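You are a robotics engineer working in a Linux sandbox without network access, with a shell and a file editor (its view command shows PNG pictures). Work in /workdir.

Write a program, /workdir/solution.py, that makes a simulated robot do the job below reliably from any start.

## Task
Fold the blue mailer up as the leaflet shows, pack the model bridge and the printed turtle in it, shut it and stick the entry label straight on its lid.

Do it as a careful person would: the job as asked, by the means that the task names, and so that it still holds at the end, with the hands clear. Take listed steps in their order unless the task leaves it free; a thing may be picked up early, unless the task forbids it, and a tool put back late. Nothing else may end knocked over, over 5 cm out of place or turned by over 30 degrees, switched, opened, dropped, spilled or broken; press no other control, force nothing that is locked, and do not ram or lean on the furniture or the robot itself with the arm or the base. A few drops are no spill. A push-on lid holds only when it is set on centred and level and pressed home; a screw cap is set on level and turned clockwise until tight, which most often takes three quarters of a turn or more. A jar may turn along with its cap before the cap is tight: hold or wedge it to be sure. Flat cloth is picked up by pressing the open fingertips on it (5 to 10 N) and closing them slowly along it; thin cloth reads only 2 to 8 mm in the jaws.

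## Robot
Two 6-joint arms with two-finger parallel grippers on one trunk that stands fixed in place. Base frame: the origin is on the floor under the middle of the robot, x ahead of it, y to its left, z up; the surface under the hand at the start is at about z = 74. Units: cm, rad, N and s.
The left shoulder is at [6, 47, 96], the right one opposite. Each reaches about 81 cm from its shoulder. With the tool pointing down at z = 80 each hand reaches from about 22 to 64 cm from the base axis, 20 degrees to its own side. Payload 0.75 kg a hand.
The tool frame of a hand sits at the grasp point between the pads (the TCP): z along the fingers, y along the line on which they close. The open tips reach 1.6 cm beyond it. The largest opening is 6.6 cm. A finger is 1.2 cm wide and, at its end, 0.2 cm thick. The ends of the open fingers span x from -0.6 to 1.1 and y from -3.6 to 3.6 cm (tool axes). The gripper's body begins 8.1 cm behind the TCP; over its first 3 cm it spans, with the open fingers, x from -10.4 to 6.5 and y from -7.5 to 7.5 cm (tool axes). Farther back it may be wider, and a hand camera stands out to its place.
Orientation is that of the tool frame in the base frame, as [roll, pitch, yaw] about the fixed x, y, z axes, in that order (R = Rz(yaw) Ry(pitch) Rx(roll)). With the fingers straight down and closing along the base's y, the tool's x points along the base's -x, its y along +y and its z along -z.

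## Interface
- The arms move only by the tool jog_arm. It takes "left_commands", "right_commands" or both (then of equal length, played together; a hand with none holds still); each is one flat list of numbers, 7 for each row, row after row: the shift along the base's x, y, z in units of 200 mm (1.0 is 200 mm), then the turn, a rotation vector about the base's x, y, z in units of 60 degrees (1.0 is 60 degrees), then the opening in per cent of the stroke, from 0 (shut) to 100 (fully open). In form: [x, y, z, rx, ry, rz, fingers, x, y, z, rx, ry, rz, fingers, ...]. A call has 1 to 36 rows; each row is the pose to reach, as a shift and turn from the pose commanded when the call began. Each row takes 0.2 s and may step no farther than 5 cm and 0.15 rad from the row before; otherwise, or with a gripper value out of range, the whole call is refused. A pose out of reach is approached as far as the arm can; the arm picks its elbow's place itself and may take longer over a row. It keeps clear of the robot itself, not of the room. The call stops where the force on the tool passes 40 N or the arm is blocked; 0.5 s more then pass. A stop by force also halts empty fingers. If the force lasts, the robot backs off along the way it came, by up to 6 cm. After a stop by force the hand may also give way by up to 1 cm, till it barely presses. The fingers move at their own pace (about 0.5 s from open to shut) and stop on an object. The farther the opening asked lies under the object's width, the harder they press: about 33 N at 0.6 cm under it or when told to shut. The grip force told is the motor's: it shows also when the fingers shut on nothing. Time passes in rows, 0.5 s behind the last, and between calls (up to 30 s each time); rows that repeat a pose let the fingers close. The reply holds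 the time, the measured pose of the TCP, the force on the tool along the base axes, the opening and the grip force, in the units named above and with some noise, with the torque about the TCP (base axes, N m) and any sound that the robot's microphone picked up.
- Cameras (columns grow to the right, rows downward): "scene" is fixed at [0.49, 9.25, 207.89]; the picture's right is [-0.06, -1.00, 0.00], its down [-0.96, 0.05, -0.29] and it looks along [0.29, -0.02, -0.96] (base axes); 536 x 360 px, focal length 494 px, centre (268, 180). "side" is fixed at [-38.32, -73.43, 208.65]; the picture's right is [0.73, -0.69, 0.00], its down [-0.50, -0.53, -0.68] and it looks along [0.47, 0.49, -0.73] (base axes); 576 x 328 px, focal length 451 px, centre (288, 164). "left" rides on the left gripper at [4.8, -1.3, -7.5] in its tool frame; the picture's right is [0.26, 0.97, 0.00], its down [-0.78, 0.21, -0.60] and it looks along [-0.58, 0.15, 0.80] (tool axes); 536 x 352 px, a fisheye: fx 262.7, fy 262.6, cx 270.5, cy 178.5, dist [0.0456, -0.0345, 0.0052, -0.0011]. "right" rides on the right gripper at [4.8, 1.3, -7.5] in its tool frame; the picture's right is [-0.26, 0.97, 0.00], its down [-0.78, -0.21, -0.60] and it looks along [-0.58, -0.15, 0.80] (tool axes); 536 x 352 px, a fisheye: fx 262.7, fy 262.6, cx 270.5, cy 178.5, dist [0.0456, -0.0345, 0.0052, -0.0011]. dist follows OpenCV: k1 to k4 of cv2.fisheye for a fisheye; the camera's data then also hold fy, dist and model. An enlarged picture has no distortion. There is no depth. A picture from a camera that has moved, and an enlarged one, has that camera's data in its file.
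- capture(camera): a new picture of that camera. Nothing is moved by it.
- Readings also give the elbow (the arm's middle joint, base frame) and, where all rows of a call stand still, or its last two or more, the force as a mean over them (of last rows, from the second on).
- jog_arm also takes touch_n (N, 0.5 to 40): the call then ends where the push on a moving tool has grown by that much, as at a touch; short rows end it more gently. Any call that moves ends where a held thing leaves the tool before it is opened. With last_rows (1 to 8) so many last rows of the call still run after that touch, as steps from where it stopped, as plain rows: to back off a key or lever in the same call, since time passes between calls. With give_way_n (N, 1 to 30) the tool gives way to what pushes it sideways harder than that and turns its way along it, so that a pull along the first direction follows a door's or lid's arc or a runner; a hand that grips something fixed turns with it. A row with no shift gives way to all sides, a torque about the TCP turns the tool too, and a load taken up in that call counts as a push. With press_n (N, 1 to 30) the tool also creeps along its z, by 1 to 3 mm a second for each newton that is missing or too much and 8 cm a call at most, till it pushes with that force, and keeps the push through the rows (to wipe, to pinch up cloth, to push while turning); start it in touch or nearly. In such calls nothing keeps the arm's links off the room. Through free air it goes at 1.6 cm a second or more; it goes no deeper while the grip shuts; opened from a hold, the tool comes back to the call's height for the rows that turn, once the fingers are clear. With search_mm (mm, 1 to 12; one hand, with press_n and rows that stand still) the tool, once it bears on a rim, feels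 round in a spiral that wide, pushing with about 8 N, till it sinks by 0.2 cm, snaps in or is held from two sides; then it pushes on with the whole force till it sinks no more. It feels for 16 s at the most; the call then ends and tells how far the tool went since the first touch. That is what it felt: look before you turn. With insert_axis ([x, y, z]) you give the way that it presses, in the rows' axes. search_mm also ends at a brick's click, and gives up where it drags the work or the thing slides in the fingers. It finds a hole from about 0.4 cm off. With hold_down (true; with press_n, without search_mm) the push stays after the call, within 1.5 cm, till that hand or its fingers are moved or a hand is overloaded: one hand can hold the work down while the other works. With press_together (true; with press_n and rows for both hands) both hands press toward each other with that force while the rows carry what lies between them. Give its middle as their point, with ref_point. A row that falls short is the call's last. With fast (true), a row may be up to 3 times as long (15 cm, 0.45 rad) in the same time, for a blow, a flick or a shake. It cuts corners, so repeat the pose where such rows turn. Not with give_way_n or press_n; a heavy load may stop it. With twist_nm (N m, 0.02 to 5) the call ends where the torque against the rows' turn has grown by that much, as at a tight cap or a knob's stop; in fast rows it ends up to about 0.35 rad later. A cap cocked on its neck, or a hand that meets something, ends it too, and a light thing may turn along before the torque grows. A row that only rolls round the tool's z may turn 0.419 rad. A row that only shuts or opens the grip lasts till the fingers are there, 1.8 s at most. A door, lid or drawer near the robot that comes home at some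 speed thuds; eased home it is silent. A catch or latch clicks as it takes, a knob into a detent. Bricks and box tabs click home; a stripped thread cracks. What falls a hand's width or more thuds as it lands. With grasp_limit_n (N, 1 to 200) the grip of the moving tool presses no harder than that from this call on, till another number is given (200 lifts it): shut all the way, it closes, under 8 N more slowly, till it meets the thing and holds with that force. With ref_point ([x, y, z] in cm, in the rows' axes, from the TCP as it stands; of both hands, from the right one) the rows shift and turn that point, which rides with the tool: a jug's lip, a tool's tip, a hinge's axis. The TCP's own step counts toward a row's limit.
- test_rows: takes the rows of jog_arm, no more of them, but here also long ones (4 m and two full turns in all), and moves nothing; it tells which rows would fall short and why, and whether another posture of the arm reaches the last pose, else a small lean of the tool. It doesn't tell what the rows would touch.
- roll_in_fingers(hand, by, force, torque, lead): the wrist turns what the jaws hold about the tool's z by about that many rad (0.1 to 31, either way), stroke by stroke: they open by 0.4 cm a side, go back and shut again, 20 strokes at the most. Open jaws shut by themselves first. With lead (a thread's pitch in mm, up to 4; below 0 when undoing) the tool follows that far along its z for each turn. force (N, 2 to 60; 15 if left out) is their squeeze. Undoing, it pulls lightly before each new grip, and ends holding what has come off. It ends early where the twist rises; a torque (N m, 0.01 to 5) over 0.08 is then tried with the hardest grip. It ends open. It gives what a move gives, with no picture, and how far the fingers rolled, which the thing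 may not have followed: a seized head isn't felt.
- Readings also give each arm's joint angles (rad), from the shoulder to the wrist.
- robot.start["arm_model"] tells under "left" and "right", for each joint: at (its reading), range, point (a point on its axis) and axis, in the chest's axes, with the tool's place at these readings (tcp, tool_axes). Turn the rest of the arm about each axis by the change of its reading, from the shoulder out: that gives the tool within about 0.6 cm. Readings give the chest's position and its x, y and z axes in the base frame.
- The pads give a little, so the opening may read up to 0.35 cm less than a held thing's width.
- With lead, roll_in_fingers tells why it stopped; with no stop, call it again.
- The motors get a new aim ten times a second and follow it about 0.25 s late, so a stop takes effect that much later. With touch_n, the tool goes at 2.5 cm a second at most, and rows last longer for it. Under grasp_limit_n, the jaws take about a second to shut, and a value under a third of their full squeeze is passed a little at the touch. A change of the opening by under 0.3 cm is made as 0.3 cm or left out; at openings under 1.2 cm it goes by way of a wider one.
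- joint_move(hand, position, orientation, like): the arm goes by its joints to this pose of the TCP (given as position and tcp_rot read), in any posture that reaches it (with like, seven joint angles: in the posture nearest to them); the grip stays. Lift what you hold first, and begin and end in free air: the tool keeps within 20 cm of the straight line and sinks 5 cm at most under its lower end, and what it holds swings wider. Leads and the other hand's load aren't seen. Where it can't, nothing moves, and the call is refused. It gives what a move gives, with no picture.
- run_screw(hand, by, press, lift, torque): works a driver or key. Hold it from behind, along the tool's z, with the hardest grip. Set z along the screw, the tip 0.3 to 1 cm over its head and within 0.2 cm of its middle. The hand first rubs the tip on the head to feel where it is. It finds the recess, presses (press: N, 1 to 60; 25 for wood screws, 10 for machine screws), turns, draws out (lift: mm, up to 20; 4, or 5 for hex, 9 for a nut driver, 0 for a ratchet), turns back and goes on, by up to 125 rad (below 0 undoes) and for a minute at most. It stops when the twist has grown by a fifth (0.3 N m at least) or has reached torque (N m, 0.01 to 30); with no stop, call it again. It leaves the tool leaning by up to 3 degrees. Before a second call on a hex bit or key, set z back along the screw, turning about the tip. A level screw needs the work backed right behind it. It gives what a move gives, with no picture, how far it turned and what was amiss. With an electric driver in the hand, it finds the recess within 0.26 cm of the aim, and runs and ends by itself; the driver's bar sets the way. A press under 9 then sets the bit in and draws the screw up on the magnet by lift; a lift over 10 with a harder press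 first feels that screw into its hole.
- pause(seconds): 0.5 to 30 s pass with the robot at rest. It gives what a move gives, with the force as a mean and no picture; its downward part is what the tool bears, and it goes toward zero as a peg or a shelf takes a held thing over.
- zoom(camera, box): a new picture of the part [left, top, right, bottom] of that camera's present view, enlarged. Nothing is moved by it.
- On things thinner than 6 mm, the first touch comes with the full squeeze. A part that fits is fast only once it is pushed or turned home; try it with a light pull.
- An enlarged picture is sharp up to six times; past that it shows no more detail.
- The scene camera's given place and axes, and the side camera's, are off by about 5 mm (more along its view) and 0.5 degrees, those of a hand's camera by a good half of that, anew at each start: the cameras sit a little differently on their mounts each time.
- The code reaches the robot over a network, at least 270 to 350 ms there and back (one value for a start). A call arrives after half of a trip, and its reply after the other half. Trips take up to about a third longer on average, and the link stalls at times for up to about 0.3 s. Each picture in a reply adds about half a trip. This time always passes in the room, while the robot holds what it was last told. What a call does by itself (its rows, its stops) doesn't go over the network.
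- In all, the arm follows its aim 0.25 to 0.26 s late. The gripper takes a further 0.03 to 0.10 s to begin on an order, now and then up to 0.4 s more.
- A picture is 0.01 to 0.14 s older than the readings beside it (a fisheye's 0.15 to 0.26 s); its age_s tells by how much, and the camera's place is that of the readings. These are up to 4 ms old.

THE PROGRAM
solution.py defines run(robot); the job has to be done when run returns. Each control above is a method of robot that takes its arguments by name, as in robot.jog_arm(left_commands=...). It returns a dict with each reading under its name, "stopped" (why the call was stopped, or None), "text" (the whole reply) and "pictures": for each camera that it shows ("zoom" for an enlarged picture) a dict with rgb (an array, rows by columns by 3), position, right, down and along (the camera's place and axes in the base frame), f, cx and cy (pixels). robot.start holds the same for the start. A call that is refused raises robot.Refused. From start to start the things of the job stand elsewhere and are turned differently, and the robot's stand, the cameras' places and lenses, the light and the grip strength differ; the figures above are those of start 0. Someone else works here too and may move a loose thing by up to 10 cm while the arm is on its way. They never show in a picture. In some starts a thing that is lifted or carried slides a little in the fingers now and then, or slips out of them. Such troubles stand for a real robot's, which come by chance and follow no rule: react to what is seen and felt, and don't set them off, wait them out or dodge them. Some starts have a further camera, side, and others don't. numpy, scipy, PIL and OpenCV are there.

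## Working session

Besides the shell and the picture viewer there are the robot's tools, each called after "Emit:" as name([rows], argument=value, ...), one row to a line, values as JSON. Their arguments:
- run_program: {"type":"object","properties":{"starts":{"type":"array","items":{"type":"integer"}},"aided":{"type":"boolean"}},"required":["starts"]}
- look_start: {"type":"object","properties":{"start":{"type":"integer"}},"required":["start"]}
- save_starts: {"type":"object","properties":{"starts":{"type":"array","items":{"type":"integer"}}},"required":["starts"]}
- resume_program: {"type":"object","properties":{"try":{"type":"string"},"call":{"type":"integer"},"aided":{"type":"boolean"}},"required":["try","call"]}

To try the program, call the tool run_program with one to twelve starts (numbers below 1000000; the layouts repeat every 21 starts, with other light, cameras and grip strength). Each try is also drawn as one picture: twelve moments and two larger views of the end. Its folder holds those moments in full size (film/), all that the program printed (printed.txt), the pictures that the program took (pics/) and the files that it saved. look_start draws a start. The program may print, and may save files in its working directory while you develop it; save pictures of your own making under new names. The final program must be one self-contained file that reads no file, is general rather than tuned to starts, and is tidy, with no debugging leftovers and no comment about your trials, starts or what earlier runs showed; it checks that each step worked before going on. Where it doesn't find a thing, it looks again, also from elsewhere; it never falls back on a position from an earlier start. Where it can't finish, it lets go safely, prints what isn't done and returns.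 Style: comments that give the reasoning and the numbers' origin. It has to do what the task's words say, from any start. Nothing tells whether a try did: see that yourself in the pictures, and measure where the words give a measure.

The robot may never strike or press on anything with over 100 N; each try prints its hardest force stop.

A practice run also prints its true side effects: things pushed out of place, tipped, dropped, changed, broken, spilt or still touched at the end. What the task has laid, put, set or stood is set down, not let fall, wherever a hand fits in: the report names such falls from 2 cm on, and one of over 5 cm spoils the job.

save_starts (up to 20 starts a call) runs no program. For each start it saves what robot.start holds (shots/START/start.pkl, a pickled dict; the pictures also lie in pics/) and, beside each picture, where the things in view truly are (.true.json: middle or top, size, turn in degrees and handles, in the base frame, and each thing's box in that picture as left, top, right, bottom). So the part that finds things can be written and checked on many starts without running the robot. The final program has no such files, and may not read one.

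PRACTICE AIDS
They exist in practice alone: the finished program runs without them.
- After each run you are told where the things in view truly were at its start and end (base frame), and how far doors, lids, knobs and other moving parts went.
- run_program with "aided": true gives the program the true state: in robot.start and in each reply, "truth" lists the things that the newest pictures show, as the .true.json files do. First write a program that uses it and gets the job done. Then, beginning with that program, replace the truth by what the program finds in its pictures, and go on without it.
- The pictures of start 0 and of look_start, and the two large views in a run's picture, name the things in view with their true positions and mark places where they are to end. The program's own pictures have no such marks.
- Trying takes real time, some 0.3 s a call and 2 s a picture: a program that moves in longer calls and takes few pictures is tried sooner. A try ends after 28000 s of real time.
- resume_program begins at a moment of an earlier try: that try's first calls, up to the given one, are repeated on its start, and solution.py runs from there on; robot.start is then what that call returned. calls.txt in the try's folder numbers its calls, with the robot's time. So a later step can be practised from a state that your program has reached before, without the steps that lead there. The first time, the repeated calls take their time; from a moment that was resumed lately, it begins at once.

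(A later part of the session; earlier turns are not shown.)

```bash
cd /workdir; cat src/15_room.py src/25_things.py src/45_label.py src/50_place.py
```

```text
# ---------------------------------------------------------------- keeping clear

def block(x, y, z):
    return np.array(list(itertools.product(x, y, z)), float)


class Shape:
    """Convex parts, given by their corners."""

    def __init__(self, parts):
        self.parts = parts
        hulls = [ConvexHull(part) for part in parts]
        planes = [np.unique(hull.equations.round(4), axis=0) for hull in hulls]
        self.firsts = np.cumsum([0] + [len(p) for p in planes[:-1]])
        self.planes = np.vstack(planes)
        edges = [hull.points[list(pair)] for hull in hulls
                 for pair in {pair for face in hull.simplices for pair in itertools.combinations(sorted(face), 2)}]
        self.points = np.vstack([np.linspace(a, b, int(np.linalg.norm(a - b) / 1.2) + 2) for a, b in edges])

    def distance(self, points):
        """From the nearest of a set of points, or of each of several sets."""
        heights = points @ self.planes[:, :3].T + self.planes[:, 3]
        return np.maximum.reduceat(heights, self.firsts, axis=-1).min(axis=(-2, -1), initial=99.0)

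    def gap(self, other, frame):
        """The distance to another shape, which `frame` places."""
        theirs = frame(other.points)
        near = np.all((self.points > theirs.min(0) - 3) & (self.points < theirs.max(0) + 3), axis=1)
        return min(self.distance(theirs), other.distance(frame.inv()(self.points[near])))


@functools.lru_cache(maxsize=None)
def hand_shape(hand, gap, laden=False):
    """A hand in its tool frame, from the robot's data sheet and from pictures of it."""
    y = 1.0 * SIDE[hand]
    parts = [block((-2.1, 1.7), (-7.5, 7.5), (-10.3, -7.1)),          # the fingers' rail
             block((3, 6.2), (y - 1.5, y + 1.5), (-10.5, -6.9)),      # the hand camera
             block((-11.1, -3), (-1.9, 1.9), (-13.1, -9.2)),          # the bracket opposite
             block((-3.5, 3.5), (-3.5, 3.5), (-23, -10))]             # the wrist
    if laden:                                                         # room for either toy
        parts, gap = parts + [block((-4.3, 4.8), (-2.1, 2.1), (0, 2.1))], 4
    finger = np.r_[block((-0.35, 0.85), (0, 0.2), [1.6]), block((-2.7, 2.7), (0, 2.6), (-4.5, -7.5))]
    return Shape(parts + [(finger + (0, gap / 2, 0)) * (1, side, 1) for side in (1, -1)])


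# The slab on which the arms stand, as test_rows traces it; flat card passes under it.
PLATFORM = block((0, 17.7), (-70, 70), (77, 83.3))
PLATFORM_SHAPE = Shape([PLATFORM])


def clearance(arm, q, gap, room):
    """How far a hand and its forearm are from a shape in the base frame."""
    elbow, wrist, _ = arm.links(q + arm.offsets)
    return min(room.gap(hand_shape(arm.hand, round(gap), arm.laden), arm.forward(q + arm.offsets)),
               room.distance(np.linspace(elbow, wrist, 8)) - 3.5)


def leeway(arm, pose):
    """How far the command for a pose is from the platform: the robot goes by that, not by where the hand is."""
    if pose.p[0] > 42:
        return 9.0
    q = arm.ease(pose.tool)[0]
    command = arm.forward(q - arm.sag(q) + arm.give(q, pose.force))
    return PLATFORM_SHAPE.distance(command(hand_shape(arm.hand, round(pose.gap)).points))


class Traffic:
    """Finds free ways for the hands among the things in the room."""

    def __init__(self, rig, shapes):
        self.rig, self.shapes = rig, shapes

    def between_hands(self, places):
        tools = [self.rig[h].forward(places[h][0] + self.rig[h].offsets) for h in HANDS]
        left, right = (hand_shape(h, round(places[h][1]), self.rig[h].laden) for h in HANDS)
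        return left.gap(right, tools[0].inv() @ tools[1])

    def is_free(self, places, ways):
        """Whether the hands can take these ways together: with 1.5 cm to spare, or what their ends have."""
        tracks = {}
        for hand, poses in ways.items():
            tracks[hand] = track = [places[hand]]
            for pose in poses:
                path = self.rig[hand].between(track[-1][0], pose, 2.5, True)
                track += zip(path, np.linspace(track[-1][1], pose.gap, len(path) + 1)[1:])

        def gaps(row):
            now = {**places, **{hand: track[min(row, len(track) - 1)] for hand, track in tracks.items()}}
            return np.array([self.between_hands(now)]
                            + [clearance(self.rig[hand], *now[hand], shape) for hand in tracks for shape in self.shapes]
                            + [leeway(self.rig[hand], self.rig[hand].pose_at(*now[hand])) for hand in tracks])

        rows = max(map(len, tracks.values()))
        needed = np.minimum(1.5, np.minimum(gaps(0), gaps(rows)) - 0.35)
        return gaps(rows)[0] > 0.3 and all(np.all(gaps(row) > needed) for row in range(1, rows - 1))

    def way(self, places, hand, goal):
        """Poses that take one hand to its goal while the other stands: straight, over the top or round outside."""
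        here = self.rig[hand].pose_at(*places[hand])
        ways, beside = [[goal]], np.array([-4, -3 * SIDE[hand], 0])
        for out, height in itertools.product((0, 8, 16), (3, 9, 14, 20, 26)):
            a, b = (p.raised(max(0, TABLE_Z + height - p.p[2])) for p in (here, goal))
            aside = [p.shifted((-0.3 * out, -SIDE[hand] * out, 0)) for p in (a, b) if out]
            ways += [[first, *aside, *last, goal] for last in ([b], [goal.backed(5)], [b.shifted(beside), goal.shifted(beside)])
                     for first in (a, here.backed(5))]
        for way in ways:
            try:
                if self.is_free(places, {hand: way}):
                    return way
            except OutOfReach:
                continue
        raise Trouble(f"the {hand} hand finds no free way to {np.round(goal.p)}")

    def legs(self, goals, busy):
        """Moves, one after the other, that take the hands to their goals; a hand that is not busy may make way."""
        start = {hand: (self.rig[hand].goal, self.rig[hand].gap) for hand in HANDS}
        orders = list(itertools.permutations(goals.items()))
        orders += [((OTHER[order[0][0]], parked(OTHER[order[0][0]])), *order) for order in orders if not busy]
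        for order in orders:
            places, legs = dict(start), []
            try:
                for hand, goal in order:
                    legs.append({hand: self.way(places, hand, goal)})
                    places[hand] = (self.rig[hand].angles_for(goal), goal.gap)
            except Trouble as trouble:
                reason = trouble
                continue
            together = {hand: way for leg in legs for hand, way in leg.items()}
            return [together] if len(legs) == 2 and self.is_free(start, together) else legs
        raise reason


def parked(hand):
    """High up at the hand's own side, where it hides little of the table."""
    return Pose((27, -SIDE[hand] * 50, TABLE_Z + 22), axes(180 + 30 * SIDE[hand]))



def standing_by(hand):
    return Pose((33, -SIDE[hand] * 32, TABLE_Z + 16), axes(-110 * SIDE[hand], 10), 4)


# ---------------------------------------------------------------- the toys and the label

def rectangle(x, y):
    return np.array([(-x, -y), (x, -y), (x, y), (-x, y)])


def oval(x, y, half_x, half_y):
    return np.array([(x + half_x * cosd(a), y + half_y * sind(a)) for a in range(0, 360, 30)])


# A toy's main colour and by how much that leads, the height at which its outline is widest,
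# that outline, its width, its bulk, and its place in the box (mailer frame).
Toy = collections.namedtuple("Toy", "name colour purity level outlines width bulk place")
BRIDGE = Toy("bridge", 0, 0.24, 0.9, [rectangle(4.0, 1.3)], 2.6, block((-4, 0, 4), (-1.3, 1.3), (0, 1.8)),
             Frame((-2.7, 0.1, CARD), rz(180)))
TURTLE = Toy("turtle", 1, 0.08, 0.6,
             [oval(0, 0, 2.2, 1.85), oval(2.6, 0, 0.75, 0.5)]
             + [oval(x, y, 0.5, 0.45) for x in (-1.35, 1.35) for y in (-1.7, 1.7)],
             4.2, block((-2.2, 3.3), (-2.1, 2.1), (0, 1.7)), Frame((3.9, 0.1, CARD), rz(-90)))
TOYS = (TURTLE, BRIDGE)

LABEL_HALF = (3.0, 3.5)
LABEL_Z = TABLE_Z + 7.5                   # on top of its feeder
FEEDER = block((-6, 6), (-1.1, 10.7), (-15, 0))       # in the label's frame

# ---------------------------------------------------------------- the label
# Label frame: x across it, y from its free (barcode) end into the feeder, origin in its middle.

LABEL_ON_LID = Frame((1.8, 0.2, 5.85))


def label_grip(side, pitch, gap=0.0, y=-2.3, z=0.0):
    """Jaws over and under the label's free end, from `side` degrees right of straight on."""
    return Pose((0, y, z), rx(-pitch) @ rz(side) @ rx(90) @ axes(0), gap)


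def take_label(side, pitch):
    """The hand is pitched to keep it off the table and the robot's platform.

    So the lower finger scoops the label's end up, rather than push it toward the feeder.
    """
    grip = label_grip(side, pitch, z=0.6 * sind(pitch) ** 2)
    under = Pose((0, min(-2.5, 1.2 / np.tan(np.radians(pitch)) - 3.8), -1.3), grip.R, 2.7 / cosd(pitch), -UP)
    return [Move(under.backed(4.5).shifted(-sind(pitch) * V)),
            Move([under.shifted(-sind(pitch) * V), under], rest=1),
            Move([Pose(grip.p, grip.R, 1.5, -UP), grip], step=0.3, rest=4, grasp_limit_n=200),
            Move(grip.shifted((0, -6 * cosd(pitch / 2), 2 + 3 * sind(pitch / 2))), step=0.4)]


def lay_label(side, slip=Frame()):
    """Set the far end down and hold it there, so that the near end comes off the finger under it.

    `slip` is how the label lies in the fingers, as against how it should.
    """
    # The lower finger is a wedge of 24 degrees, and has to clear the lid.
    pitch, last = np.interp(abs(side), [0, 20, 45], [26, 28, 38]), np.interp(abs(side), [45, 60], [5, 10])

    def held(slope):
        return label_grip(side, max(slope, pitch), 0, 3.5 - 5.8 * cosd(slope), 5.8 * sind(slope)).placed(slip.inv())

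    def free(back):
        return Pose(held(last).p - back * V, held(last).R, 1.4, -UP)

    press = Pose((0, 2.5, 0.2), axes(-90, -4, -25))
    return [Move(held(30).raised(2), press.shifted((9, 1, 6))),
            Move([held(a) for a in (30, 20, 12, last)], step=0.3, rest=2),
            Move(hold=press.raised(3), swing=True, step=2),
            Move(hold=[press, press.pushing(-10 * UP)], step=0.5),
            Move(free(0), rest=3),
            Move(free(3), step=0.4),
            Move(hold=press.raised(2))]



def rub_label():
    """Press the label down along its length, a fingertip on either half."""
    dabs = [Pose((0, y, 0.2), axes(-90, 0, -10), 3.2) for y in (1.2, -0.2, -1.6, -2.8, 2.8)]
    return [Move(dabs[0].raised(3)),
            Move([pose for dab in dabs for pose in (dab.raised(1), dab, dab.pushing(-9 * UP), dab.pushing(-9 * UP), dab.raised(1))]),
            Move(dabs[-1].raised(4))]


# ---------------------------------------------------------------- where to work
# No one place suits all folds: the arms' reach, the robot's platform, the feeder and the
# leaflet each rule out some. So the mailer is moved to where the next fold has room.

class Stage:
    """Moves that are made with the mailer in one place, and the room that they and the card need."""

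    def __init__(self, worker, moves, folds=None):
        poses = {hand: [pose for move in moves for pose in move.paths(worker).get(hand, [])] for hand in HANDS}
        self.tools = {hand: stacked([blend(a.tool, b.tool, share) for a, b in zip(own, own[1:] + own[-1:]) for share in (0, 0.5)])
                      for hand, own in poses.items() if own}
        bulk = {pose: pose.tool(hand_shape(hand, round(pose.gap)).points) for hand in HANDS for pose in poses[hand]}
        card = [] if folds is None else [Mailer(Frame(), folds).shape.points]
        self.points = lowest(np.vstack([*bulk.values(), *card]), 1.0)
        self.feet = np.vstack([FLOOR, *(pose.p for pose in bulk if pose.p[2] < 1)])
        # A pose's command lies about 1 mm a newton beyond it.
        lows = {pose: np.min(np.maximum((bulk[pose] + 0.1 * pose.force) @ V, (bulk[pose] + 0.1 * pose.force) @ UP - 21)) for pose in bulk}
        self.nearest = {hand: min(poses[hand], key=lows.get) for hand in self.tools}

    def ease(self, rig, frame):
        return min(rig[hand].ease(frame @ tools)[1].min() for hand, tools in self.tools.items())

    def margins(self, bench, frame):
        """What is to spare with the mailer at `frame`, the cheapest sums first."""
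        yield bench.on_table(frame(self.feet)) - 0.5
        yield self.ease(bench.rig, frame)
        yield bench.room.distance(frame(self.points)) - 0.4
        for hand, pose in self.nearest.items():
            yield leeway(bench.rig[hand], pose.placed(frame))


def lowest(points, spacing):
    """The lowest point of each column: nothing overhangs, so the others need no check."""
    points = points[np.argsort(points[:, 2])]
    return points[np.unique(np.round(points[:, :2] / spacing), axis=0, return_index=True)[1]]


def margin(bench, stages, frame, least=-np.inf):
    """What all the stages have to spare at `frame`; the sums stop once it is under `least`."""
    for spare in itertools.accumulate((m for stage in stages for m in stage.margins(bench, frame)), min):
        if spare < least:
            break
    return spare


def best_place(bench, stages, enough=2.2):
    """Where the stages have most room, up to `enough`, preferring places near by and square to the robot."""
    def cost(place):
        return 0.02 * abs(place[2] + 90) + 0.02 * np.linalg.norm(place[:2] - bench.mailer.frame.p[:2])

    score, best = -np.inf, None
    places = block(range(24, 57, 2), range(-21, 34, 3), range(-130, -49, 10))
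    for _ in range(3):                                # a coarse grid, then twice a finer one round its best
        for place in sorted(places, key=cost):
            if enough - cost(place) <= score:
                break
            worth = min(margin(bench, stages, on_table(*place), score + cost(place)), enough) - cost(place)
            if worth > score:
                score, best = worth, place
        places = best + block((-2, -1, 0, 1, 2), (-3, -1.5, 0, 1.5, 3), (-5, 0, 5))
    return on_table(*best)


def route(bench, goal, holder=None):
    """Frames, under 1 cm of travel apart, by which the mailer slides to `goal` clear of the room and in its holder's reach.

    The grid holds places of the flat blank's middle, about which it turns in the least room.
    """
    def place(frame):
        return np.r_[frame(middle)[:2], frame.yaw]

    def spare(R):
        limits = [bench.room.distance(spots + outline @ R.T), bench.on_table(spots + (0.6 * FLOOR - middle) @ R.T)]
        if holder:
            grip = FRONT_GRIP.of(holder).shifted(-middle).placed(Frame(R=R)).tool
            limits.append(3 * bench.rig[holder].ease(Frame(spots[:, 0] + grip.p, grip.R))[1])
        return np.min(limits, axis=0)

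    middle, low, size, counts = 3.3 * V, np.array([20, -36, 0]), np.array([2, 2, 7.5]), np.array([24, 40, 48])
    outline = lowest(Mailer(Frame(), bench.mailer.folds).shape.points, 2.0) - middle
    spots = block(*(low[i] + size[i] * np.arange(counts[i]) for i in (0, 1)), [TABLE_Z])[:, None]
    spares = np.stack([spare(rz(yaw)) for yaw in size[2] * np.arange(counts[2])], -1).reshape(counts)
    toll = np.interp(spares, [-5, 0, 1, 2, 4], [500, 40, 6, 1.5, 0])
    toll[0] = toll[:, 0] = 1e4                        # only the turn wraps round
    steps = block(*3 * [(-1, 0, 1)]).astype(int)
    lengths = np.linalg.norm(steps, axis=1)
    first, last = (np.round((place(frame) - low) / size).astype(int) for frame in (bench.mailer.frame, goal))
    ahead, before = np.full(counts, 1e6), None
    ahead[tuple(last % counts)] = 0
    while not np.array_equal(ahead, before):
        before = ahead
        ahead = np.minimum(ahead, toll + ndimage.grey_erosion(ahead, structure=-lengths.reshape(3, 3, 3), mode="wrap"))
    cells = [first]
    while ahead[tuple(cells[-1] % counts)] > 0:
        cells.append(cells[-1] + steps[np.argmin(ahead[tuple(((cells[-1] + steps) % counts).T)] + 0.99 * lengths)])
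    end = place(goal)
    end[2] = size[2] * cells[-1][2] + wrap(end[2] - size[2] * cells[-1][2])
    way = np.array([place(bench.mailer.frame), *(low + size * cell for cell in cells[1:-1]), end])
    for _ in range(3):
        way[1:-1] = (way[:-2] + 2 * way[1:-1] + way[2:]) / 4
    along = np.r_[0, np.cumsum(np.linalg.norm(np.diff(way, axis=0) * (1, 1, 0.3), axis=1))]
    way = np.column_stack([np.interp(np.linspace(0, along[-1], int(along[-1]) + 2), along, part) for part in way.T])
    return [on_table(*spot) @ Frame(-middle) for spot in way]


DRAG_PRESS = 14                           # N: the card follows firmly; 0.45 of that is its friction on the table


def stroke(bench, frames):
    """Tracks for the fingertips of both hands, pressed on flat card, that slide it along the first of `frames`.

    The farther apart they press, the better the card follows a turn.
    """
    def track(hand, spot, R):
        poses = []
        for frame in frames:
            pose = Pose(frame(spot), R, 1.0)
            q, ease = bench.rig[hand].ease(pose.tool)
            if (min(ease - 0.5, bench.on_table(pose.p[None]) - 2) < 0 or clearance(bench.rig[hand], q, 1, bench.room) < 1.2
                    or leeway(bench.rig[hand], pose.pushing(-DRAG_PRESS * UP)) < 0.8
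                    or raised and raised.gap(hand_shape(hand, 1), frame.inv() @ pose.tool) < 1):
                break
            poses.append(pose)
        return poses

    def tracks(hand):
        leans = [axes(-90 * SIDE[hand], 20), axes(-90 * SIDE[hand], -3)]
        found = (max((track(hand, spot, R) for R in leans), key=len) for spot in spots)
        return [poses for poses in found if len(poses) > 1]

    def worth(pair):
        return min(map(len, pair)) * (np.linalg.norm(pair[0][0].p - pair[1][0].p) - 8)

    slabs = Mailer(Frame(), bench.mailer.folds).slabs.values()
    flat = [slab for slab in slabs if slab[:, 2].max() <= 0.8]
    raised = len(flat) < len(slabs) and Shape([slab for slab in slabs if slab[:, 2].max() > 0.8])
    spots = [spot for slab in flat for (u, v, _), (width, depth, _) in [(slab.mean(0), np.ptp(slab, axis=0))] if width > 2
             for spot in block(u + np.unique(np.array([-5, 5]) * (width > 13)), v + np.unique(np.array([-2.5, 2.5]) * (depth > 8.5)), [0.5])]
    for pair in sorted(itertools.product(*map(tracks, HANDS)), key=worth, reverse=True):
        if all(hand_shape("left", 1).gap(hand_shape("right", 1), left.tool.inv() @ right.tool) > 2 for left, right in zip(*pair)):
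            return dict(zip(HANDS, zip(*zip(*pair))))
    raise Trouble("the hands find no hold by which to slide the blank")
```

```bash
cd /workdir; cat src/55_bench.py
```

```text
# ---------------------------------------------------------------- the bench

# From where each hand looks at the blank to learn its own errors: fingertips, camera's azimuth, tilt, bank.
# They span the postures of the folds, and are high enough for errors of 3 cm.
LOOKS = [(11, 0, 17, 0, 0, 0), (10, 6, 12, 40, 5, 25), (17, 0, 12, 0, 25, 0), (16, -4, 12, -20, 30, 20),
         (6, -2, 12, 0, -12, 15), (7, -8, 14, -50, 0, 0), (3, -9, 15, -90, 0, 0), (11, -8, 12, -90, 0, -32),
         (7, -6, 12, -115, -15, -20)]


class Bench:
    """What lies where on the table, and the ways in which the hands look, travel and shift things."""

    def __init__(self, robot):
        self.robot = robot
        self.rig = Rig(robot)
        self.cameras = {name: Camera(self.rig, name, robot.start["pictures"][name]) for name in ("scene", *HANDS)}
        self.room = Shape([PLATFORM])
        self.table = self.leaflet = self.label = self.mailer = None
        self.toys = {}                    # name: frame, of those that lie on the table
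        self.locked = set()               # creases that cannot move any more
        self.holds = {}                   # hand: the mailer's frame when it took hold of it

    # ---- looking

    def view(self, name, middle=None, size=None):
        """A new picture: of `size` cm round a point, or else of all that the camera sees well."""
        camera = self.cameras[name]
        half = camera.size / 2 * (0.85 if name in HANDS else 1, 1)
        centre = camera.size / 2
        if middle is not None:
            half = np.minimum(half, half / half[1] * size / 2 / camera.grain(middle))
            centre = np.clip(camera.pixels(middle), half, camera.size - half)
        box = [int(n) for n in (*centre - half, *centre + half)]
        return View(self.rig, name, self.robot.zoom(camera=name, box=box)["pictures"]["zoom"])

    def search(self, what, find, *first):
        """Find a thing: in the view given, in the scene with the hands out of the way, then from each free hand."""
        def views():
            yield from first
            self.park()
            yield self.view("scene")
            for hand, (x, y) in itertools.product(set(HANDS) - set(self.holds), ((36, 35), (45, 15))):
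                self.travel({hand: Pose((x, -SIDE[hand] * y, TABLE_Z + 25), axes(-90 * SIDE[hand], -20), OPEN)})
                yield self.view(hand)

        for view in views():
            found = find(view)
            if found is not None:
                return found
        raise Trouble(f"the {what} is nowhere to be seen")

    def survey(self):
        """Find everything, and learn the arms' and cameras' errors from the flat blank."""
        self.park()
        view = self.view("scene")
        table = self.search("table", find_table, view)
        self.table = ConvexHull(table)
        self.leaflet = self.search("leaflet", lambda view: find_leaflet(view, table), view)
        self.look_at_label(view)
        for _ in range(3):
            flat = Mailer(on_table(35, 0, 0))
            self.mailer = self.search("blank", lambda view: find_mailer(view, flat, range(-180, 180, 3)))
            middle = self.mailer.frame(5 * V)
            views = [self.view("scene", middle, 50)]
            above = Frame(np.clip(middle, (33, -8, 0), (40, 8, TABLE_Z)), rz(-90))
            for hand in HANDS:
                for look in LOOKS:
                    pose = Move(Pose(look[:3], axes(*look[3:]), OPEN)).paths(hand)[hand][0].placed(above)
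                    if self.rig[hand].ease(pose.tool)[1] > 0.5:
                        self.travel({hand: pose}, exactly=False)
                        views.append(self.view(hand))
                self.park()
            blank, miss = calibrate(self.rig, views, self.mailer.frame)
            self.mailer = Mailer(blank)
            self.look()
            if miss < 1.0 and apart(blank, self.mailer.frame) < 0.3:
                self.look_at_label(self.view("scene", self.label.p, 30))
                return
        raise Trouble("the cameras do not agree on where the blank lies")

    def look_at_label(self, view):
        self.label = self.search("label", find_label, view)
        self.room = Shape([PLATFORM, self.leaflet, self.label(FEEDER), self.label(block((-3, 3), (-3.5, 3.5), (-6, 0)))])

    def look(self, expected=None):
        """Bring the model of the mailer up to date; `expected` names the creases that were just worked on."""
        expected, before = expected or {}, self.mailer
        guess = before.folded(expected)
        doubts = {name: (int(min(angle, before.folds[name])) - 20, int(max(angle, before.folds[name])) + 25)
                  for name, angle in expected.items()}
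        loose = [name for name in guess.showing if name in expected or abs(guess.folds[name]) > 4 and name not in self.locked]
        doubts = {name: doubts[name] for name in doubts if name in loose}
        for again in (False, True):
            corners = np.vstack(list(guess.slabs.values()))
            views = [self.view("scene", (corners.min(0) + corners.max(0)) / 2, np.ptp(corners, axis=0).max() + 6)]
            views += [self.view(hand) for hand in HANDS if np.linalg.norm(self.rig[hand].pose.p - guess.frame.p) < 35]
            self.mailer = fit_mailer(views, guess, loose, doubts)
            if expected and agreement(views[0], self.mailer) < 0.94:      # the fold may have failed altogether
                self.mailer = max(self.mailer, fit_mailer(views, before, loose, doubts), key=lambda fit: agreement(views[0], fit))
            if again or agreement(views[0], self.mailer) > 0.75:
                return
            guess = self.search("mailer", lambda view: find_mailer(view, guess, range(-60, 61, 3)), self.view("scene"))

    def look_at_toys(self):
        view = self.view("scene")
        for toy in TOYS:
            place = find_toy(view, toy)
            if place and not self.in_box(place.p):
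                self.toys[toy.name] = place

    def in_box(self, point):
        return np.all(np.abs(self.mailer.frame.inv()((*point[:2], TABLE_Z))[:2]) < (HALF_U - 1, HALF_V))

    def on_table(self, points):
        """How far inside the table's edge a set of points lies, or each of several sets."""
        return -(points[..., :2] @ self.table.equations[:, :2].T + self.table.equations[:, 2]).max(axis=(-2, -1))

    # ---- moving the hands

    def shapes(self, but=None):
        """All that a hand has to keep clear of."""
        toys = [self.toys[toy.name](toy.bulk) for toy in TOYS if toy.name in self.toys and toy is not but]
        return [Shape(self.room.parts + toys)] + ([self.mailer.shape] if self.mailer else [])

    def travel(self, goals, exactly=True):
        """Take hands through free air to poses in the base frame."""
        for leg in Traffic(self.rig, self.shapes()).legs(goals, self.holds):
            if not self.rig.move(leg, step=2.5, swing=True, rest=1, free=True):
                raise Trouble("a hand was stopped on its way")
        for _ in range(4 * exactly):
            if all(np.linalg.norm(self.rig[hand].pose.p - goal.p) < 0.4 for hand, goal in goals.items()):
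                break
            self.rig.move(goals, rest=1, free=True)

    def park(self, hands=HANDS):
        goals = {hand: parked(hand).opened(self.rig[hand].gap) for hand in hands
                 if hand not in self.holds and np.linalg.norm(self.rig[hand].target.p - parked(hand).p) > 5}
        if goals:
            self.travel(goals, exactly=False)

    def placed(self, worker, move, frame=None):
        """A move in the base frame. A hand that holds the mailer stays where it took hold."""
        return {hand: [pose.placed(self.holds.get(hand) or frame or self.mailer.frame) for pose in poses]
                for hand, poses in move.paths(worker).items()}

    def approach(self, worker, move):
        """Go to where a fold begins, and look once more from there. Returns whether the mailer lay still."""
        frame = self.mailer.frame
        self.travel({hand: poses[0] for hand, poses in self.placed(worker, move).items()})
        self.look()
        return apart(frame, self.mailer.frame) < 1.0

    def perform(self, worker, moves, frame=None):
        for move in moves:
            self.rig.move(self.placed(worker, move, frame), **move.options)

    def take_hold(self, hand):
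        """Have this hand grip the front wall and press the mailer down by it."""
        if hand in self.holds:
            return
        grips = [Stage(worker, grip_front_wall(), self.mailer.folds) for worker in (OTHER[hand], hand)]
        if margin(self, grips[:1], self.mailer.frame) < 0.2 < margin(self, grips[1:], self.mailer.frame):
            self.take_hold(OTHER[hand])               # it is out of this hand's reach and has to be handed over
            self.slide(OTHER[hand], best_place(self, grips))
        self.let_go()
        first, *rest = grip_front_wall()
        self.travel({OTHER[hand]: standing_by(OTHER[hand])}, exactly=False)
        if not any(self.approach(OTHER[hand], first) for _ in range(3)):
            raise Trouble("the mailer does not lie still")
        self.perform(OTHER[hand], rest)
        self.holds[hand] = self.mailer.frame
        self.mailer = self.mailer.folded({"front wall": 90})
        self.look()

    def let_go(self):
        for hand in list(self.holds):
            self.perform(OTHER[hand], release_front_wall())
            del self.holds[hand]

    # ---- moving things

    def bring(self, stage, later=(), holder=None):
        """Have the mailer lie where a stage has room, and if it can be the `later` ones too."""
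        stages = [stage] + ([Stage(OTHER[holder], grip_front_wall())] if holder else [])
        for least in (0.9, 0.4, 0.1, 0.1):
            stay = margin(self, stages, self.mailer.frame) > least
            goal = self.mailer.frame if stay else best_place(self, [*stages, *later])
            if later and not stay and margin(self, [*stages, *later], goal) < 1.5:
                goal = best_place(self, stages)
            stay = apart(goal, self.mailer.frame) < 0.4
            frames = [] if stay else route(self, goal, holder)
            outline = lowest(self.mailer.frame.inv()(self.mailer.shape.points), 2.0)
            self.clear_toys(np.vstack([goal(stage.points) for stage in stages] + [frame(outline) for frame in frames]))
            if holder:
                self.take_hold(holder)
            if stay:
                return
            if holder:
                self.slide(holder, goal)
            else:
                self.drag(goal)
        if margin(self, stages, self.mailer.frame) < -0.4:
            raise Trouble("there is no room on the table for the next fold")

    def drag(self, goal):
        """Press the fingertips of both hands on the card and slide it to `goal`, stroke by stroke."""
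        for _ in range(12):
            frame, frames = self.mailer.frame, route(self, goal)
            tracks = stroke(self, frames)
            self.travel({hand: track[0].raised(2) for hand, track in tracks.items()})
            self.look()
            if apart(frame, self.mailer.frame) > 1.0:
                continue
            pulls = {hand: [pose.pushing(DRAG_PRESS * (0.45 * unit(way + 1e-3 * UP) - UP)) for pose, way in
                            zip(track, np.gradient([pose.p for pose in track], axis=0))] for hand, track in tracks.items()}
            self.rig.move({hand: [track[0], track[0].pushing(-DRAG_PRESS * UP)] for hand, track in tracks.items()})
            through = self.rig.move(pulls, step=3, rest=2)
            self.rig.move({hand: self.rig[hand].pose.raised(3) for hand in HANDS})
            self.mailer = Mailer(frames[len(tracks["left"]) - 1] if through else frame, self.mailer.folds)
            self.look()
            if len(tracks["left"]) >= len(frames) - 1:
                return

    def slide(self, hand, goal):
        """Move the mailer by its front wall."""
        self.travel({OTHER[hand]: standing_by(OTHER[hand])}, exactly=False)
        hold = self.mailer.frame.inv() @ self.holds[hand]
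        grip = FRONT_GRIP.raised(0.25).of(hand)       # only a press that begins with a way down overcomes the joints' friction
        self.rig.move({hand: [grip.placed(frame @ hold) for frame in route(self, goal, hand)]}, step=1.5, rest=2)
        self.holds[hand] = goal @ hold
        self.perform(OTHER[hand], [Move(hold=FRONT_GRIP)])
        self.mailer = Mailer(goal, self.mailer.folds)
        self.look()

    def clear_toys(self, points):
        """Set a toy aside if the card or a hand is going to come near it."""
        def room(place):
            return np.linalg.norm(points[points[:, 2] < TABLE_Z + 4, :2] - place[:2], axis=1).min()

        self.look_at_toys()
        for toy in TOYS:
            if toy.name in self.toys and min(room(corner) for corner in self.toys[toy.name](toy.bulk)) < 2.5:
                self.let_go()
                self.park(["right"])
                others = np.vstack([self.mailer.shape.points] + [self.toys[name].p for name in self.toys if name != toy.name])
                spots = [spot for spot in block(range(30, 57, 2), range(20, 53, 2), [TABLE_Z])
                         if self.on_table(spot[None]) > 6 and self.room.distance(spot[None]) > 10
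                         and np.linalg.norm(others - spot, axis=1).min() > 9]
                if not spots:
                    raise Trouble(f"there is no room to set the {toy.name} aside")
                x, y, _ = max(spots, key=lambda spot: min(room(spot), 8) + min(spot[1], 46) - 0.2 * abs(spot[0] - 46))
                self.carry(toy, lambda: [on_table(x, y, yaw) for yaw in (0, 180)])

    def grips(self, toy, places):
        """The best hand, its grip across the toy, and of `places` the best to set it down at."""
        def worth(choice):
            hand, grip, place = choice
            spare = 2.0
            for pose in (grip.placed(self.toys[toy.name]), grip.opened(toy.width).placed(place)):
                for height in (0, 4, 8):
                    q, ease = self.rig[hand].ease(pose.raised(height).tool)
                    if ease < 0:
                        return -99
                    spare = min(spare, ease, *(clearance(self.rig[hand], q, pose.gap, shape) + 0.8 for shape in shapes))
            return spare - 1.5 * abs(grip.R[2, 0]) - 4 * abs(grip.R[2, 1])

        shapes = self.shapes(but=toy)
        grips = [Pose((0, 0, 0.45), axes(turn, tilt, bank), toy.width + 2.2)
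                 for turn in (0, 180) for tilt in (0, -12, 12, -24, 24, 36) for bank in (0, -12, 12)]
        best = max(itertools.product(["left"], grips, places), key=worth)
        if worth(best) < -2:
            raise Trouble(f"no hand can take the {toy.name} there")
        return best

    def carry(self, toy, places):
        """Take a toy from the table and set it down at one of the frames that `places` gives."""
        for _ in range(4):
            self.toys[toy.name] = self.search(toy.name, lambda view: find_toy(view, toy), self.view("scene"))
            hand, grip, place = self.grips(toy, choices := places())
            arm = self.rig[hand]
            self.travel({hand: grip.placed(self.toys[toy.name]).raised(3).opened(OPEN)})
            lying = find_toy(self.view(hand), toy) or find_toy(self.view("scene"), toy)
            if not lying or np.linalg.norm(lying.p - self.toys[toy.name].p) > 1.5:
                self.park([hand])
                continue
            take = grip.placed(Frame(lying.p, rz(wrap(lying.yaw - self.toys[toy.name].yaw, 180)) @ self.toys[toy.name].R))
            self.rig.move({hand: [take.raised(2), take]}, rest=1)
            self.rig.move({hand: take.opened(0)}, rest=4, grasp_limit_n=20)
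            arm.laden = True
            del self.toys[toy.name]
            try:
                if not self.rig.move({hand: take.opened(0).raised(2)}) or arm.read_gap < toy.width - 1.5:
                    raise Trouble(f"the {toy.name} is not in the fingers")
                height = 7.5 if self.in_box(place.p) else 2.5
                self.travel({hand: grip.placed(place).opened(0).raised(height)})
                put = grip.placed(places()[choices.index(place)]).opened(0)
                self.rig.move({hand: [put.raised(height), put]}, rest=2)
            except Trouble as trouble:
                if arm.read_gap > 1:
                    raise
                print(f"Once more: {trouble}.")
                arm.laden = False
                self.park([hand])
                continue
            arm.laden = False
            self.rig.move({hand: put.opened(arm.read_gap + 0.8)}, rest=2)
            self.rig.move({hand: put.opened(arm.gap).raised(height + 0.5)}, grasp_limit_n=200)
            if not self.in_box(place.p):
                self.toys[toy.name] = place
            return
        raise Trouble(f"the {toy.name} could not be carried")
```

```bash
cd /workdir; cat src/60_job.py dev/dev.py dev/e.py; cat tr.sh dryall.sh
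```

```text
# ---------------------------------------------------------------- the job

class Job(Bench):
    """The leaflet's steps. Each is looked at afterwards, and made again if it has not worked."""

    def angle(self, *creases):
        return sum(self.mailer.folds[name] for name in creases)

    def stage(self, worker, moves, folds=None):
        return Stage(worker, moves, {**self.mailer.folds, **(folds or {})})

    def until(self, done, step, failure, tries=3):
        for _ in range(tries):
            if done():
                return
            try:
                step()
            except Trouble as trouble:
                print(f"Once more: {trouble}.")
                self.stand_back()
                self.look()
        if not done():
            raise Trouble(failure)

    def stand_back(self):
        self.let_go()
        self.park()

    def fold(self, worker, skill, expected, later=(), held=False):
        """Make room for a fold, make it, and see what came of it."""
        for _ in range(3):
            self.bring(self.stage(worker, skill()), later, OTHER[worker] if held else None)
            if self.approach(worker, skill()[0]):
                self.perform(worker, skill()[1:])
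                self.look(expected)
                return
        raise Trouble("the mailer does not lie still")

    def better_hand(self, *skills):
        """The hand that has more room to work with."""
        def room(hand):
            stages = [self.stage(hand, skill()) for skill in skills]
            return min(1.5, *(margin(self, [stage], best_place(self, [stage])) for stage in stages))

        return max(HANDS, key=room)

    def back_wall(self):
        def swing():
            self.until(lambda: self.angle(wing) > 13,
                       lambda: self.fold(hand, lift_wing, {wing: 24}, [self.stage(hand, raise_back_wall())]),
                       "the lid's wing does not come off the table", 4)
            self.fold(hand, lambda: raise_back_wall(self.angle(wing)),
                      {"back wall": 88, "lid": -52, "front wall": 15, wing: 20, "left back ear": -45, "right back ear": -45})

        hand = self.better_hand(lift_wing, raise_back_wall)
        wing = hand + " lid wing"
        self.until(lambda: self.angle("back wall") > 70, swing, "the back wall does not stay up")

    def front_wall(self):
        hand = self.better_hand(raise_front_wall)
        self.until(lambda: self.angle("front wall") > 60,
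                   lambda: self.fold(hand, raise_front_wall, {"front wall": 85, "left front ear": -12, "right front ear": -12}),
                   "the front wall does not stay up")

    def side_wall(self, hand):
        def roll():
            self.until(lambda: self.angle(outer, top, inner) > 14,
                       lambda: self.fold(hand, lift_side, {inner: 23}, stages[3:], True),
                       f"the {hand} side flap does not come off the table", 4)
            self.until(lambda: self.angle(outer) > 30, lambda: self.fold(hand, raise_side, {outer: 45}, stages[4:], True),
                       f"the {hand} side wall does not stay up")
            self.bring(stages[4], holder=OTHER[hand])
            if self.approach(hand, roll_side()[0]):
                self.perform(hand, roll_side()[1:])
                self.let_go()
                self.perform(hand, lock_side())
                self.look({outer: 90, top: 92, inner: 88, "back wall": 89})

        outer, top, inner = (f"{hand} {part}" for part in ("outer wall", "wall top", "inner wall"))
        stages = [self.stage(hand, skill()) for skill in (fold_back_ear, fold_front_ear, lift_side, raise_side)]
        stages.append(self.stage(hand, roll_side() + lock_side(), {outer: 45}))
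        for skill, ear in ((fold_back_ear, hand + " back ear"), (fold_front_ear, hand + " front ear")):
            self.until(lambda: self.angle(ear) > 72, lambda: self.fold(hand, skill, {ear: 87}, stages, True),
                       f"the {ear} does not stay in")
        clicks = self.rig.clicks
        self.until(lambda: self.rig.clicks > clicks, roll, f"the {hand} side wall does not lock")
        self.mailer = self.mailer.folded({outer: 90, top: 92, inner: 88})
        self.locked |= {outer, top, inner}

    def pack(self, toy):
        def places():
            self.look()
            return [self.mailer.frame @ toy.place @ Frame(R=rz(turn)) for turn in (0, 180)]

        def packed():
            self.park()
            middle, area = toy_patch(self.view("scene", self.mailer.frame.p, 25), toy)
            return area > 4 and self.in_box(middle)

        self.let_go()
        self.until(packed, lambda: self.carry(toy, places), f"the {toy.name} is not in the box")

    def wing(self, hand):
        name = hand + " lid wing"
        self.until(lambda: self.angle(name) > 82,
                   lambda: self.fold(hand, lambda: fold_wing(self.angle("lid")), {name: 91, "lid": self.angle("lid") - 5}, held=True),
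                   f"the {name} does not stay in")

    def tuck(self):
        self.until(lambda: self.angle("tuck flap") > 42,
                   lambda: self.fold("right", lambda: crease_tuck(self.angle("lid")), {"tuck flap": 56, "lid": -45}, held=True),
                   "the tuck flap does not take a crease")

    def label_way(self):
        """From which side and how steeply the hand best takes the label."""
        def worth(way):
            stage = Stage("right", take_label(*way))
            points = self.label(stage.points)
            spare = min(1.2, stage.ease(self.rig, self.label), room.distance(points) - 0.4, points[:, 2].min() - TABLE_Z,
                        leeway(self.rig["right"], stage.nearest["right"].placed(self.label)))
            return spare - 0.02 * way[1] - 0.005 * abs(way[0] - 45)

        room = Shape([PLATFORM, self.leaflet])
        return max(itertools.product((-45, -20, 0, 20, 45, 60), range(17, 66, 8)), key=worth)

    def lid(self):
        def shut():
            moves = hold_rim() + shut_lid(self.angle("lid"))
            laying = [move.within(LABEL_ON_LID) for move in lay_label(self.label_way()[0])]
            self.bring(self.stage("right", moves + laying), holder="left")
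            self.let_go()
            self.look()
            if self.approach("right", Move(shut_lid(self.angle("lid"))[0].work, hold_rim()[0].hold)):
                self.perform("right", hold_rim() + shut_lid(self.angle("lid"))[1:])
                self.park()
                self.look({"lid": 91, "tuck flap": 88})

        self.until(lambda: self.angle("lid") > 84, shut, "the lid does not stay shut")

    def label_on_lid(self):
        self.park()
        self.look()
        place = self.mailer.frame @ LABEL_ON_LID
        return label_in(self.view("scene", place.p, 18), place)

    def stick_label(self):
        def lay():
            self.look_at_label(self.view("scene", self.label.p, 30))
            side, pitch = self.label_way()
            first, *rest = take_label(side, pitch)
            self.travel({"right": first.work[0].placed(self.label)})
            self.perform("right", rest, self.label)
            if not any(self.approach("right", lay_label(side)[0].within(LABEL_ON_LID)) for _ in range(3)):
                raise Trouble("the mailer does not lie still")
            held = self.rig["right"].pose.tool @ label_grip(side, 0).tool.inv()
            slip = label_in(self.view("scene", held.p, 18), held)
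            if not slip:
                raise Trouble("the label is not in the fingers")
            slip = slip if apart(slip, Frame()) > 1.3 else Frame()        # less is within the picture's error
            self.perform("right", lay_label(side, slip)[1:], self.mailer.frame @ LABEL_ON_LID)

        self.until(self.label_on_lid, lay, "the label is not on the lid")
        first, *rest = (move.within(LABEL_ON_LID @ self.label_on_lid()) for move in rub_label())
        self.approach("right", first)
        self.perform("right", rest)
        stuck = self.label_on_lid()
        if not stuck or abs(stuck.yaw) > 6:
            raise Trouble("the label does not lie straight on the lid")

    def make_room_to_pack(self):
        self.mailer = self.mailer.folded({"front wall": 90, "back wall": 90})
        self.locked |= {"front wall", "back wall"}
        down = [Pose(toy.place.p + z * UP, axes(turn), toy.width) for toy, turn in zip(TOYS, (-90, 180)) for z in (0.5, 8)]
        self.bring(self.stage("left", [Move([pose.mirrored() for pose in down])]), holder="right")

    def steps(self):
        return [("find everything", self.survey),
                ("fold the back wall up", self.back_wall),
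                ("fold the front wall up", self.front_wall),
                *((f"fold and lock the {hand} side wall", functools.partial(self.side_wall, hand)) for hand in HANDS[::-1]),
                ("bring the box within reach", self.make_room_to_pack),
                *((f"pack the {toy.name}", functools.partial(self.pack, toy)) for toy in TOYS),
                ("fold the lid's left wing", functools.partial(self.wing, "left")),
                ("crease the tuck flap", self.tuck),
                ("fold the lid's right wing", functools.partial(self.wing, "right")),
                ("shut the lid", self.lid),
                ("stick the label on", self.stick_label)]


def run(robot):
    job = Job(robot)
    steps = job.steps()
    try:
        while steps:
            steps[0][1]()
            del steps[0]
    except (Trouble, robot.Refused) as trouble:
        print(f"Stopped, because {trouble}. Not done: {'; '.join(name for name, _ in steps)}.")
        job.stand_back()
    else:
        print("The mailer is folded, packed, shut and labelled.")

import pickle, base64, zlib, time, traceback, sys
np.set_printoptions(suppress=True,precision=1,linewidth=200)
DRY=globals().get('DRY',False)
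LOG=sys.stdout if DRY else open('log.txt','w',buffering=1)
TRACE=open('trace.txt','w',buffering=1)
def log(*a): print(*a,file=LOG); print(*a,file=TRACE)
def ab(n): return 'lid' if n=='lid' else ''.join(w[0] for w in n.split())
class Counter:
    def __init__(s,robot,n=0): s._r=robot; s.n=n; s.T={}; s.fresh={}; s.clock=0; s.pics=[]
    def __getattr__(s,k):
        f=getattr(s._r,k)
        if k in('start','Refused') or not callable(f): return f
        def g(**kw):
            s.n+=1; r=f(**kw); s.clock=r.get('clock',s.clock)
            if k=='jog_arm':
                s.fresh={}; t=' '.join(l for l in r['text'].split('\n') if not l.startswith(("left_", "right_", "chest", "clock", "left joints", "right joints", "stops so"))).strip()
                if t and not DRY: log('  !!',s.n,t[:130].replace('the force on the tool passed its limit','FORCE').split('(the readings')[0])
            else:
                for t in r.get('truth',[]): s.T[t['name']]=s.fresh[t['name']]=t
            return r
        return g
class _P(pickle.Pickler):
    def persistent_id(s,o):
        if isinstance(o,Counter): return 'robot'
        if isinstance(o,type) and globals().get(o.__name__) is o and o.__module__==Counter.__module__: return o.__name__
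def mark(name,robot,obj):
    with open('state_%s.pkl'%name,'wb') as f: f.write(b'%d\n'%robot.n); _P(f).dump(obj)
def restore(robot):
    import io
    f=io.BytesIO(zlib.decompress(base64.b64decode(RESUME))); robot.n=int(f.readline())
    u=pickle.Unpickler(f); u.persistent_load=lambda k: robot if k=='robot' else globals()[k]
    return u.load()
def fs(F): return '(%.1f %.1f %.0f)'%(*F.p[:2],F.yaw)
def wrapm(cls,name,after):
    old=getattr(cls,name)
    def f(s,*a,**k):
        r=old(s,*a,**k); after(s,r,*a,**k); return r
    setattr(cls,name,f)
LOOKLOG=[]
def spy(job):
    R=job.robot; G=globals(); fit=G['fit_mailer']; last={}
    def on_view(s,v,*a): v.call=R.n; v.arms={h:(s.rig[h].q.copy(),s.rig[h].read_gap) for h in HANDS}
    wrapm(Bench,'view',on_view)
    def fit2(views,m,loose,doubts):
        t=time.process_time(); r=m if DRY else fit(views,m,loose,doubts); last.update(t=time.process_time()-t,loose=loose,doubts=doubts,ag=agreement(views[0],r))
        fr=lambda m:((*m.frame.p[:2],m.frame.yaw),m.folds)
        if not DRY:
            with open('looks.pkl','ab') as f: pickle.dump(dict(views=[(v.name,v.call,v.arms) for v in views],guess=fr(m),fit=fr(r),loose=loose,doubts=doubts,truth=dict(R.fresh),K=getattr(job,'K',None) and (job.K.p,job.K.R),cal=({h:(job.rig[h].offsets,job.rig[h].mount) for h in HANDS},job.rig.scene_mount)),f)
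        return r
    G['fit_mailer']=fit2
    def on_look(s,r,expected=None,*a,**k):
        m=R.fresh.get('blue mailer'); M=s.mailer; txt=''; bad=last['ag']<.8
        if m:
            T=on_table(*m['centre'][:2],m['yaw'])
            if not hasattr(s,'K'): s.K=M.frame@T.inv()
            e=(s.K@T).inv()@M.frame; txt='e(%.1f %.1f %.0f)'%(*e.p[:2],e.yaw)+(' TILT %d'%m['tilt'] if m['tilt']>1 else ''); bad|=np.abs(e.p).max()>.35 or abs(e.yaw)>2 or m['tilt']>1
        for n in PANELS:
            t=R.fresh.get('blue mailer '+n,{}).get('now'); a=M.folds[n]; off=t is not None and abs(t-a)>12; bad|=off
            if n in (expected or()) or off: txt+=' %s=%.0f'%(ab(n),a)+('' if t is None else '/%.0f'%t)+'*'*int(off)
        line='  %s %d %s a%.2f %s'%('L' if expected else 'l',R.n,fs(M.frame),last['ag'],txt)
        log(line) if expected or bad else print(line,file=TRACE)
    wrapm(Bench,'look',on_look)
    wrapm(Bench,'drag',lambda s,r,g: log('  drag',R.n,fs(g),'got',fs(s.mailer.frame)))
    wrapm(Bench,'slide',lambda s,r,h,g: log('  slide',R.n,fs(g),'got',fs(s.mailer.frame)))
    wrapm(Bench,'carry',lambda s,r,t,p: log('  carried',R.n,t.name,fs(s.toys[t.name]) if t.name in s.toys else 'box'))
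    li=G['label_in']
    def li2(v,f): r=li(v,f); log('  label_in',R.n,r and fs(r)); return r
    G['label_in']=li2
    def on_move(s,ok,paths,**k):
        F=job.mailer.frame if job.mailer else Frame()
        print('    m',R.n,sys._getframe(2).f_code.co_name,' | '.join('%s %s e%s F%s g%.1f'%(h[0],F.inv()(s[h].target.p),F.R.T@(s[h].pose.p-s[h].target.p),np.round(F.R.T@s[h].force).astype(int),s[h].read_gap) for h in HANDS if h in paths or s[h].push.any()),file=TRACE)
    wrapm(Rig,'move',on_move)
    G['print']=lambda *a,file=None,**k: __import__('builtins').print(*a,file=file,**k) if file else log('  P',R.n,*a)

def snap(job,name,point,size,tag):
    cam=job.cameras[name]
    if name in HANDS: cam.q=job.rig[name].q
    cam.place(); v=job.view(name,np.asarray(point,float),size); cv2.imwrite('v%s.png'%tag,np.uint8(v.rgb[...,::-1]))
def steps(robot,job,stop=99):
    t0=time.time()
    for i,(name,step) in enumerate(job.steps()):
        if RESUME and i<=int(FROM.split('_')[0]) or i>stop: continue
        try: step()
        except Exception as e:
            log('FAIL',i,name,robot.n,repr(e),' < '.join('%s:%d'%(f.name,f.lineno) for f in traceback.extract_tb(e.__traceback__)[:0:-1] if f.name not in('f','until','<lambda>'))); return False
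        mark(i,robot,job); log('== %d: call %d, %.0f s sim, %.0f real'%(i,robot.n,robot.clock,time.time()-t0))
    return True
def begin(robot):
    if not RESUME and not DRY: pickle.dump(robot.start,open('start.pkl','wb'))
    robot=Counter(robot); job=restore(robot) if RESUME else Job(robot); spy(job); return robot,job
def run(robot):
    steps(*begin(robot))
#!/bin/bash
awk -v a=$2 -v b=$3 '$2>=a && $2<=b' /workdir/runs/$1/trace.txt | sed 's/  */ /g; s/\[ /[/g; s/ \]/]/g; s/\. / /g; s/\.\]/]/g; s/perform/p/; s/-0\([] ]\)/0\1/g' | cut -c1-170
#!/bin/bash
cd /workdir; export OMP_NUM_THREADS=1
L=${@:-$(seq 0 20)}
[ -z "$SHOW" ] && echo $L | tr ' ' '\n' | xargs -P 2 -I{} sh -c 'python3 dev/dry.py {} > /tmp/dry_{}.txt 2>&1'
for s in $L; do f=/tmp/dry_$s.txt; echo "$s: d$(grep -c ' drag' $f) s$(grep -c '  slide' $f) c$(grep -c carried $f) r$(grep -c 'Once more' $f) $(tail -1 $f | cut -c1-200 | sed 's/== 12 stick the label on: /OK /') $(grep 'Once more' $f | head -1 | cut -c18-)"; done
```

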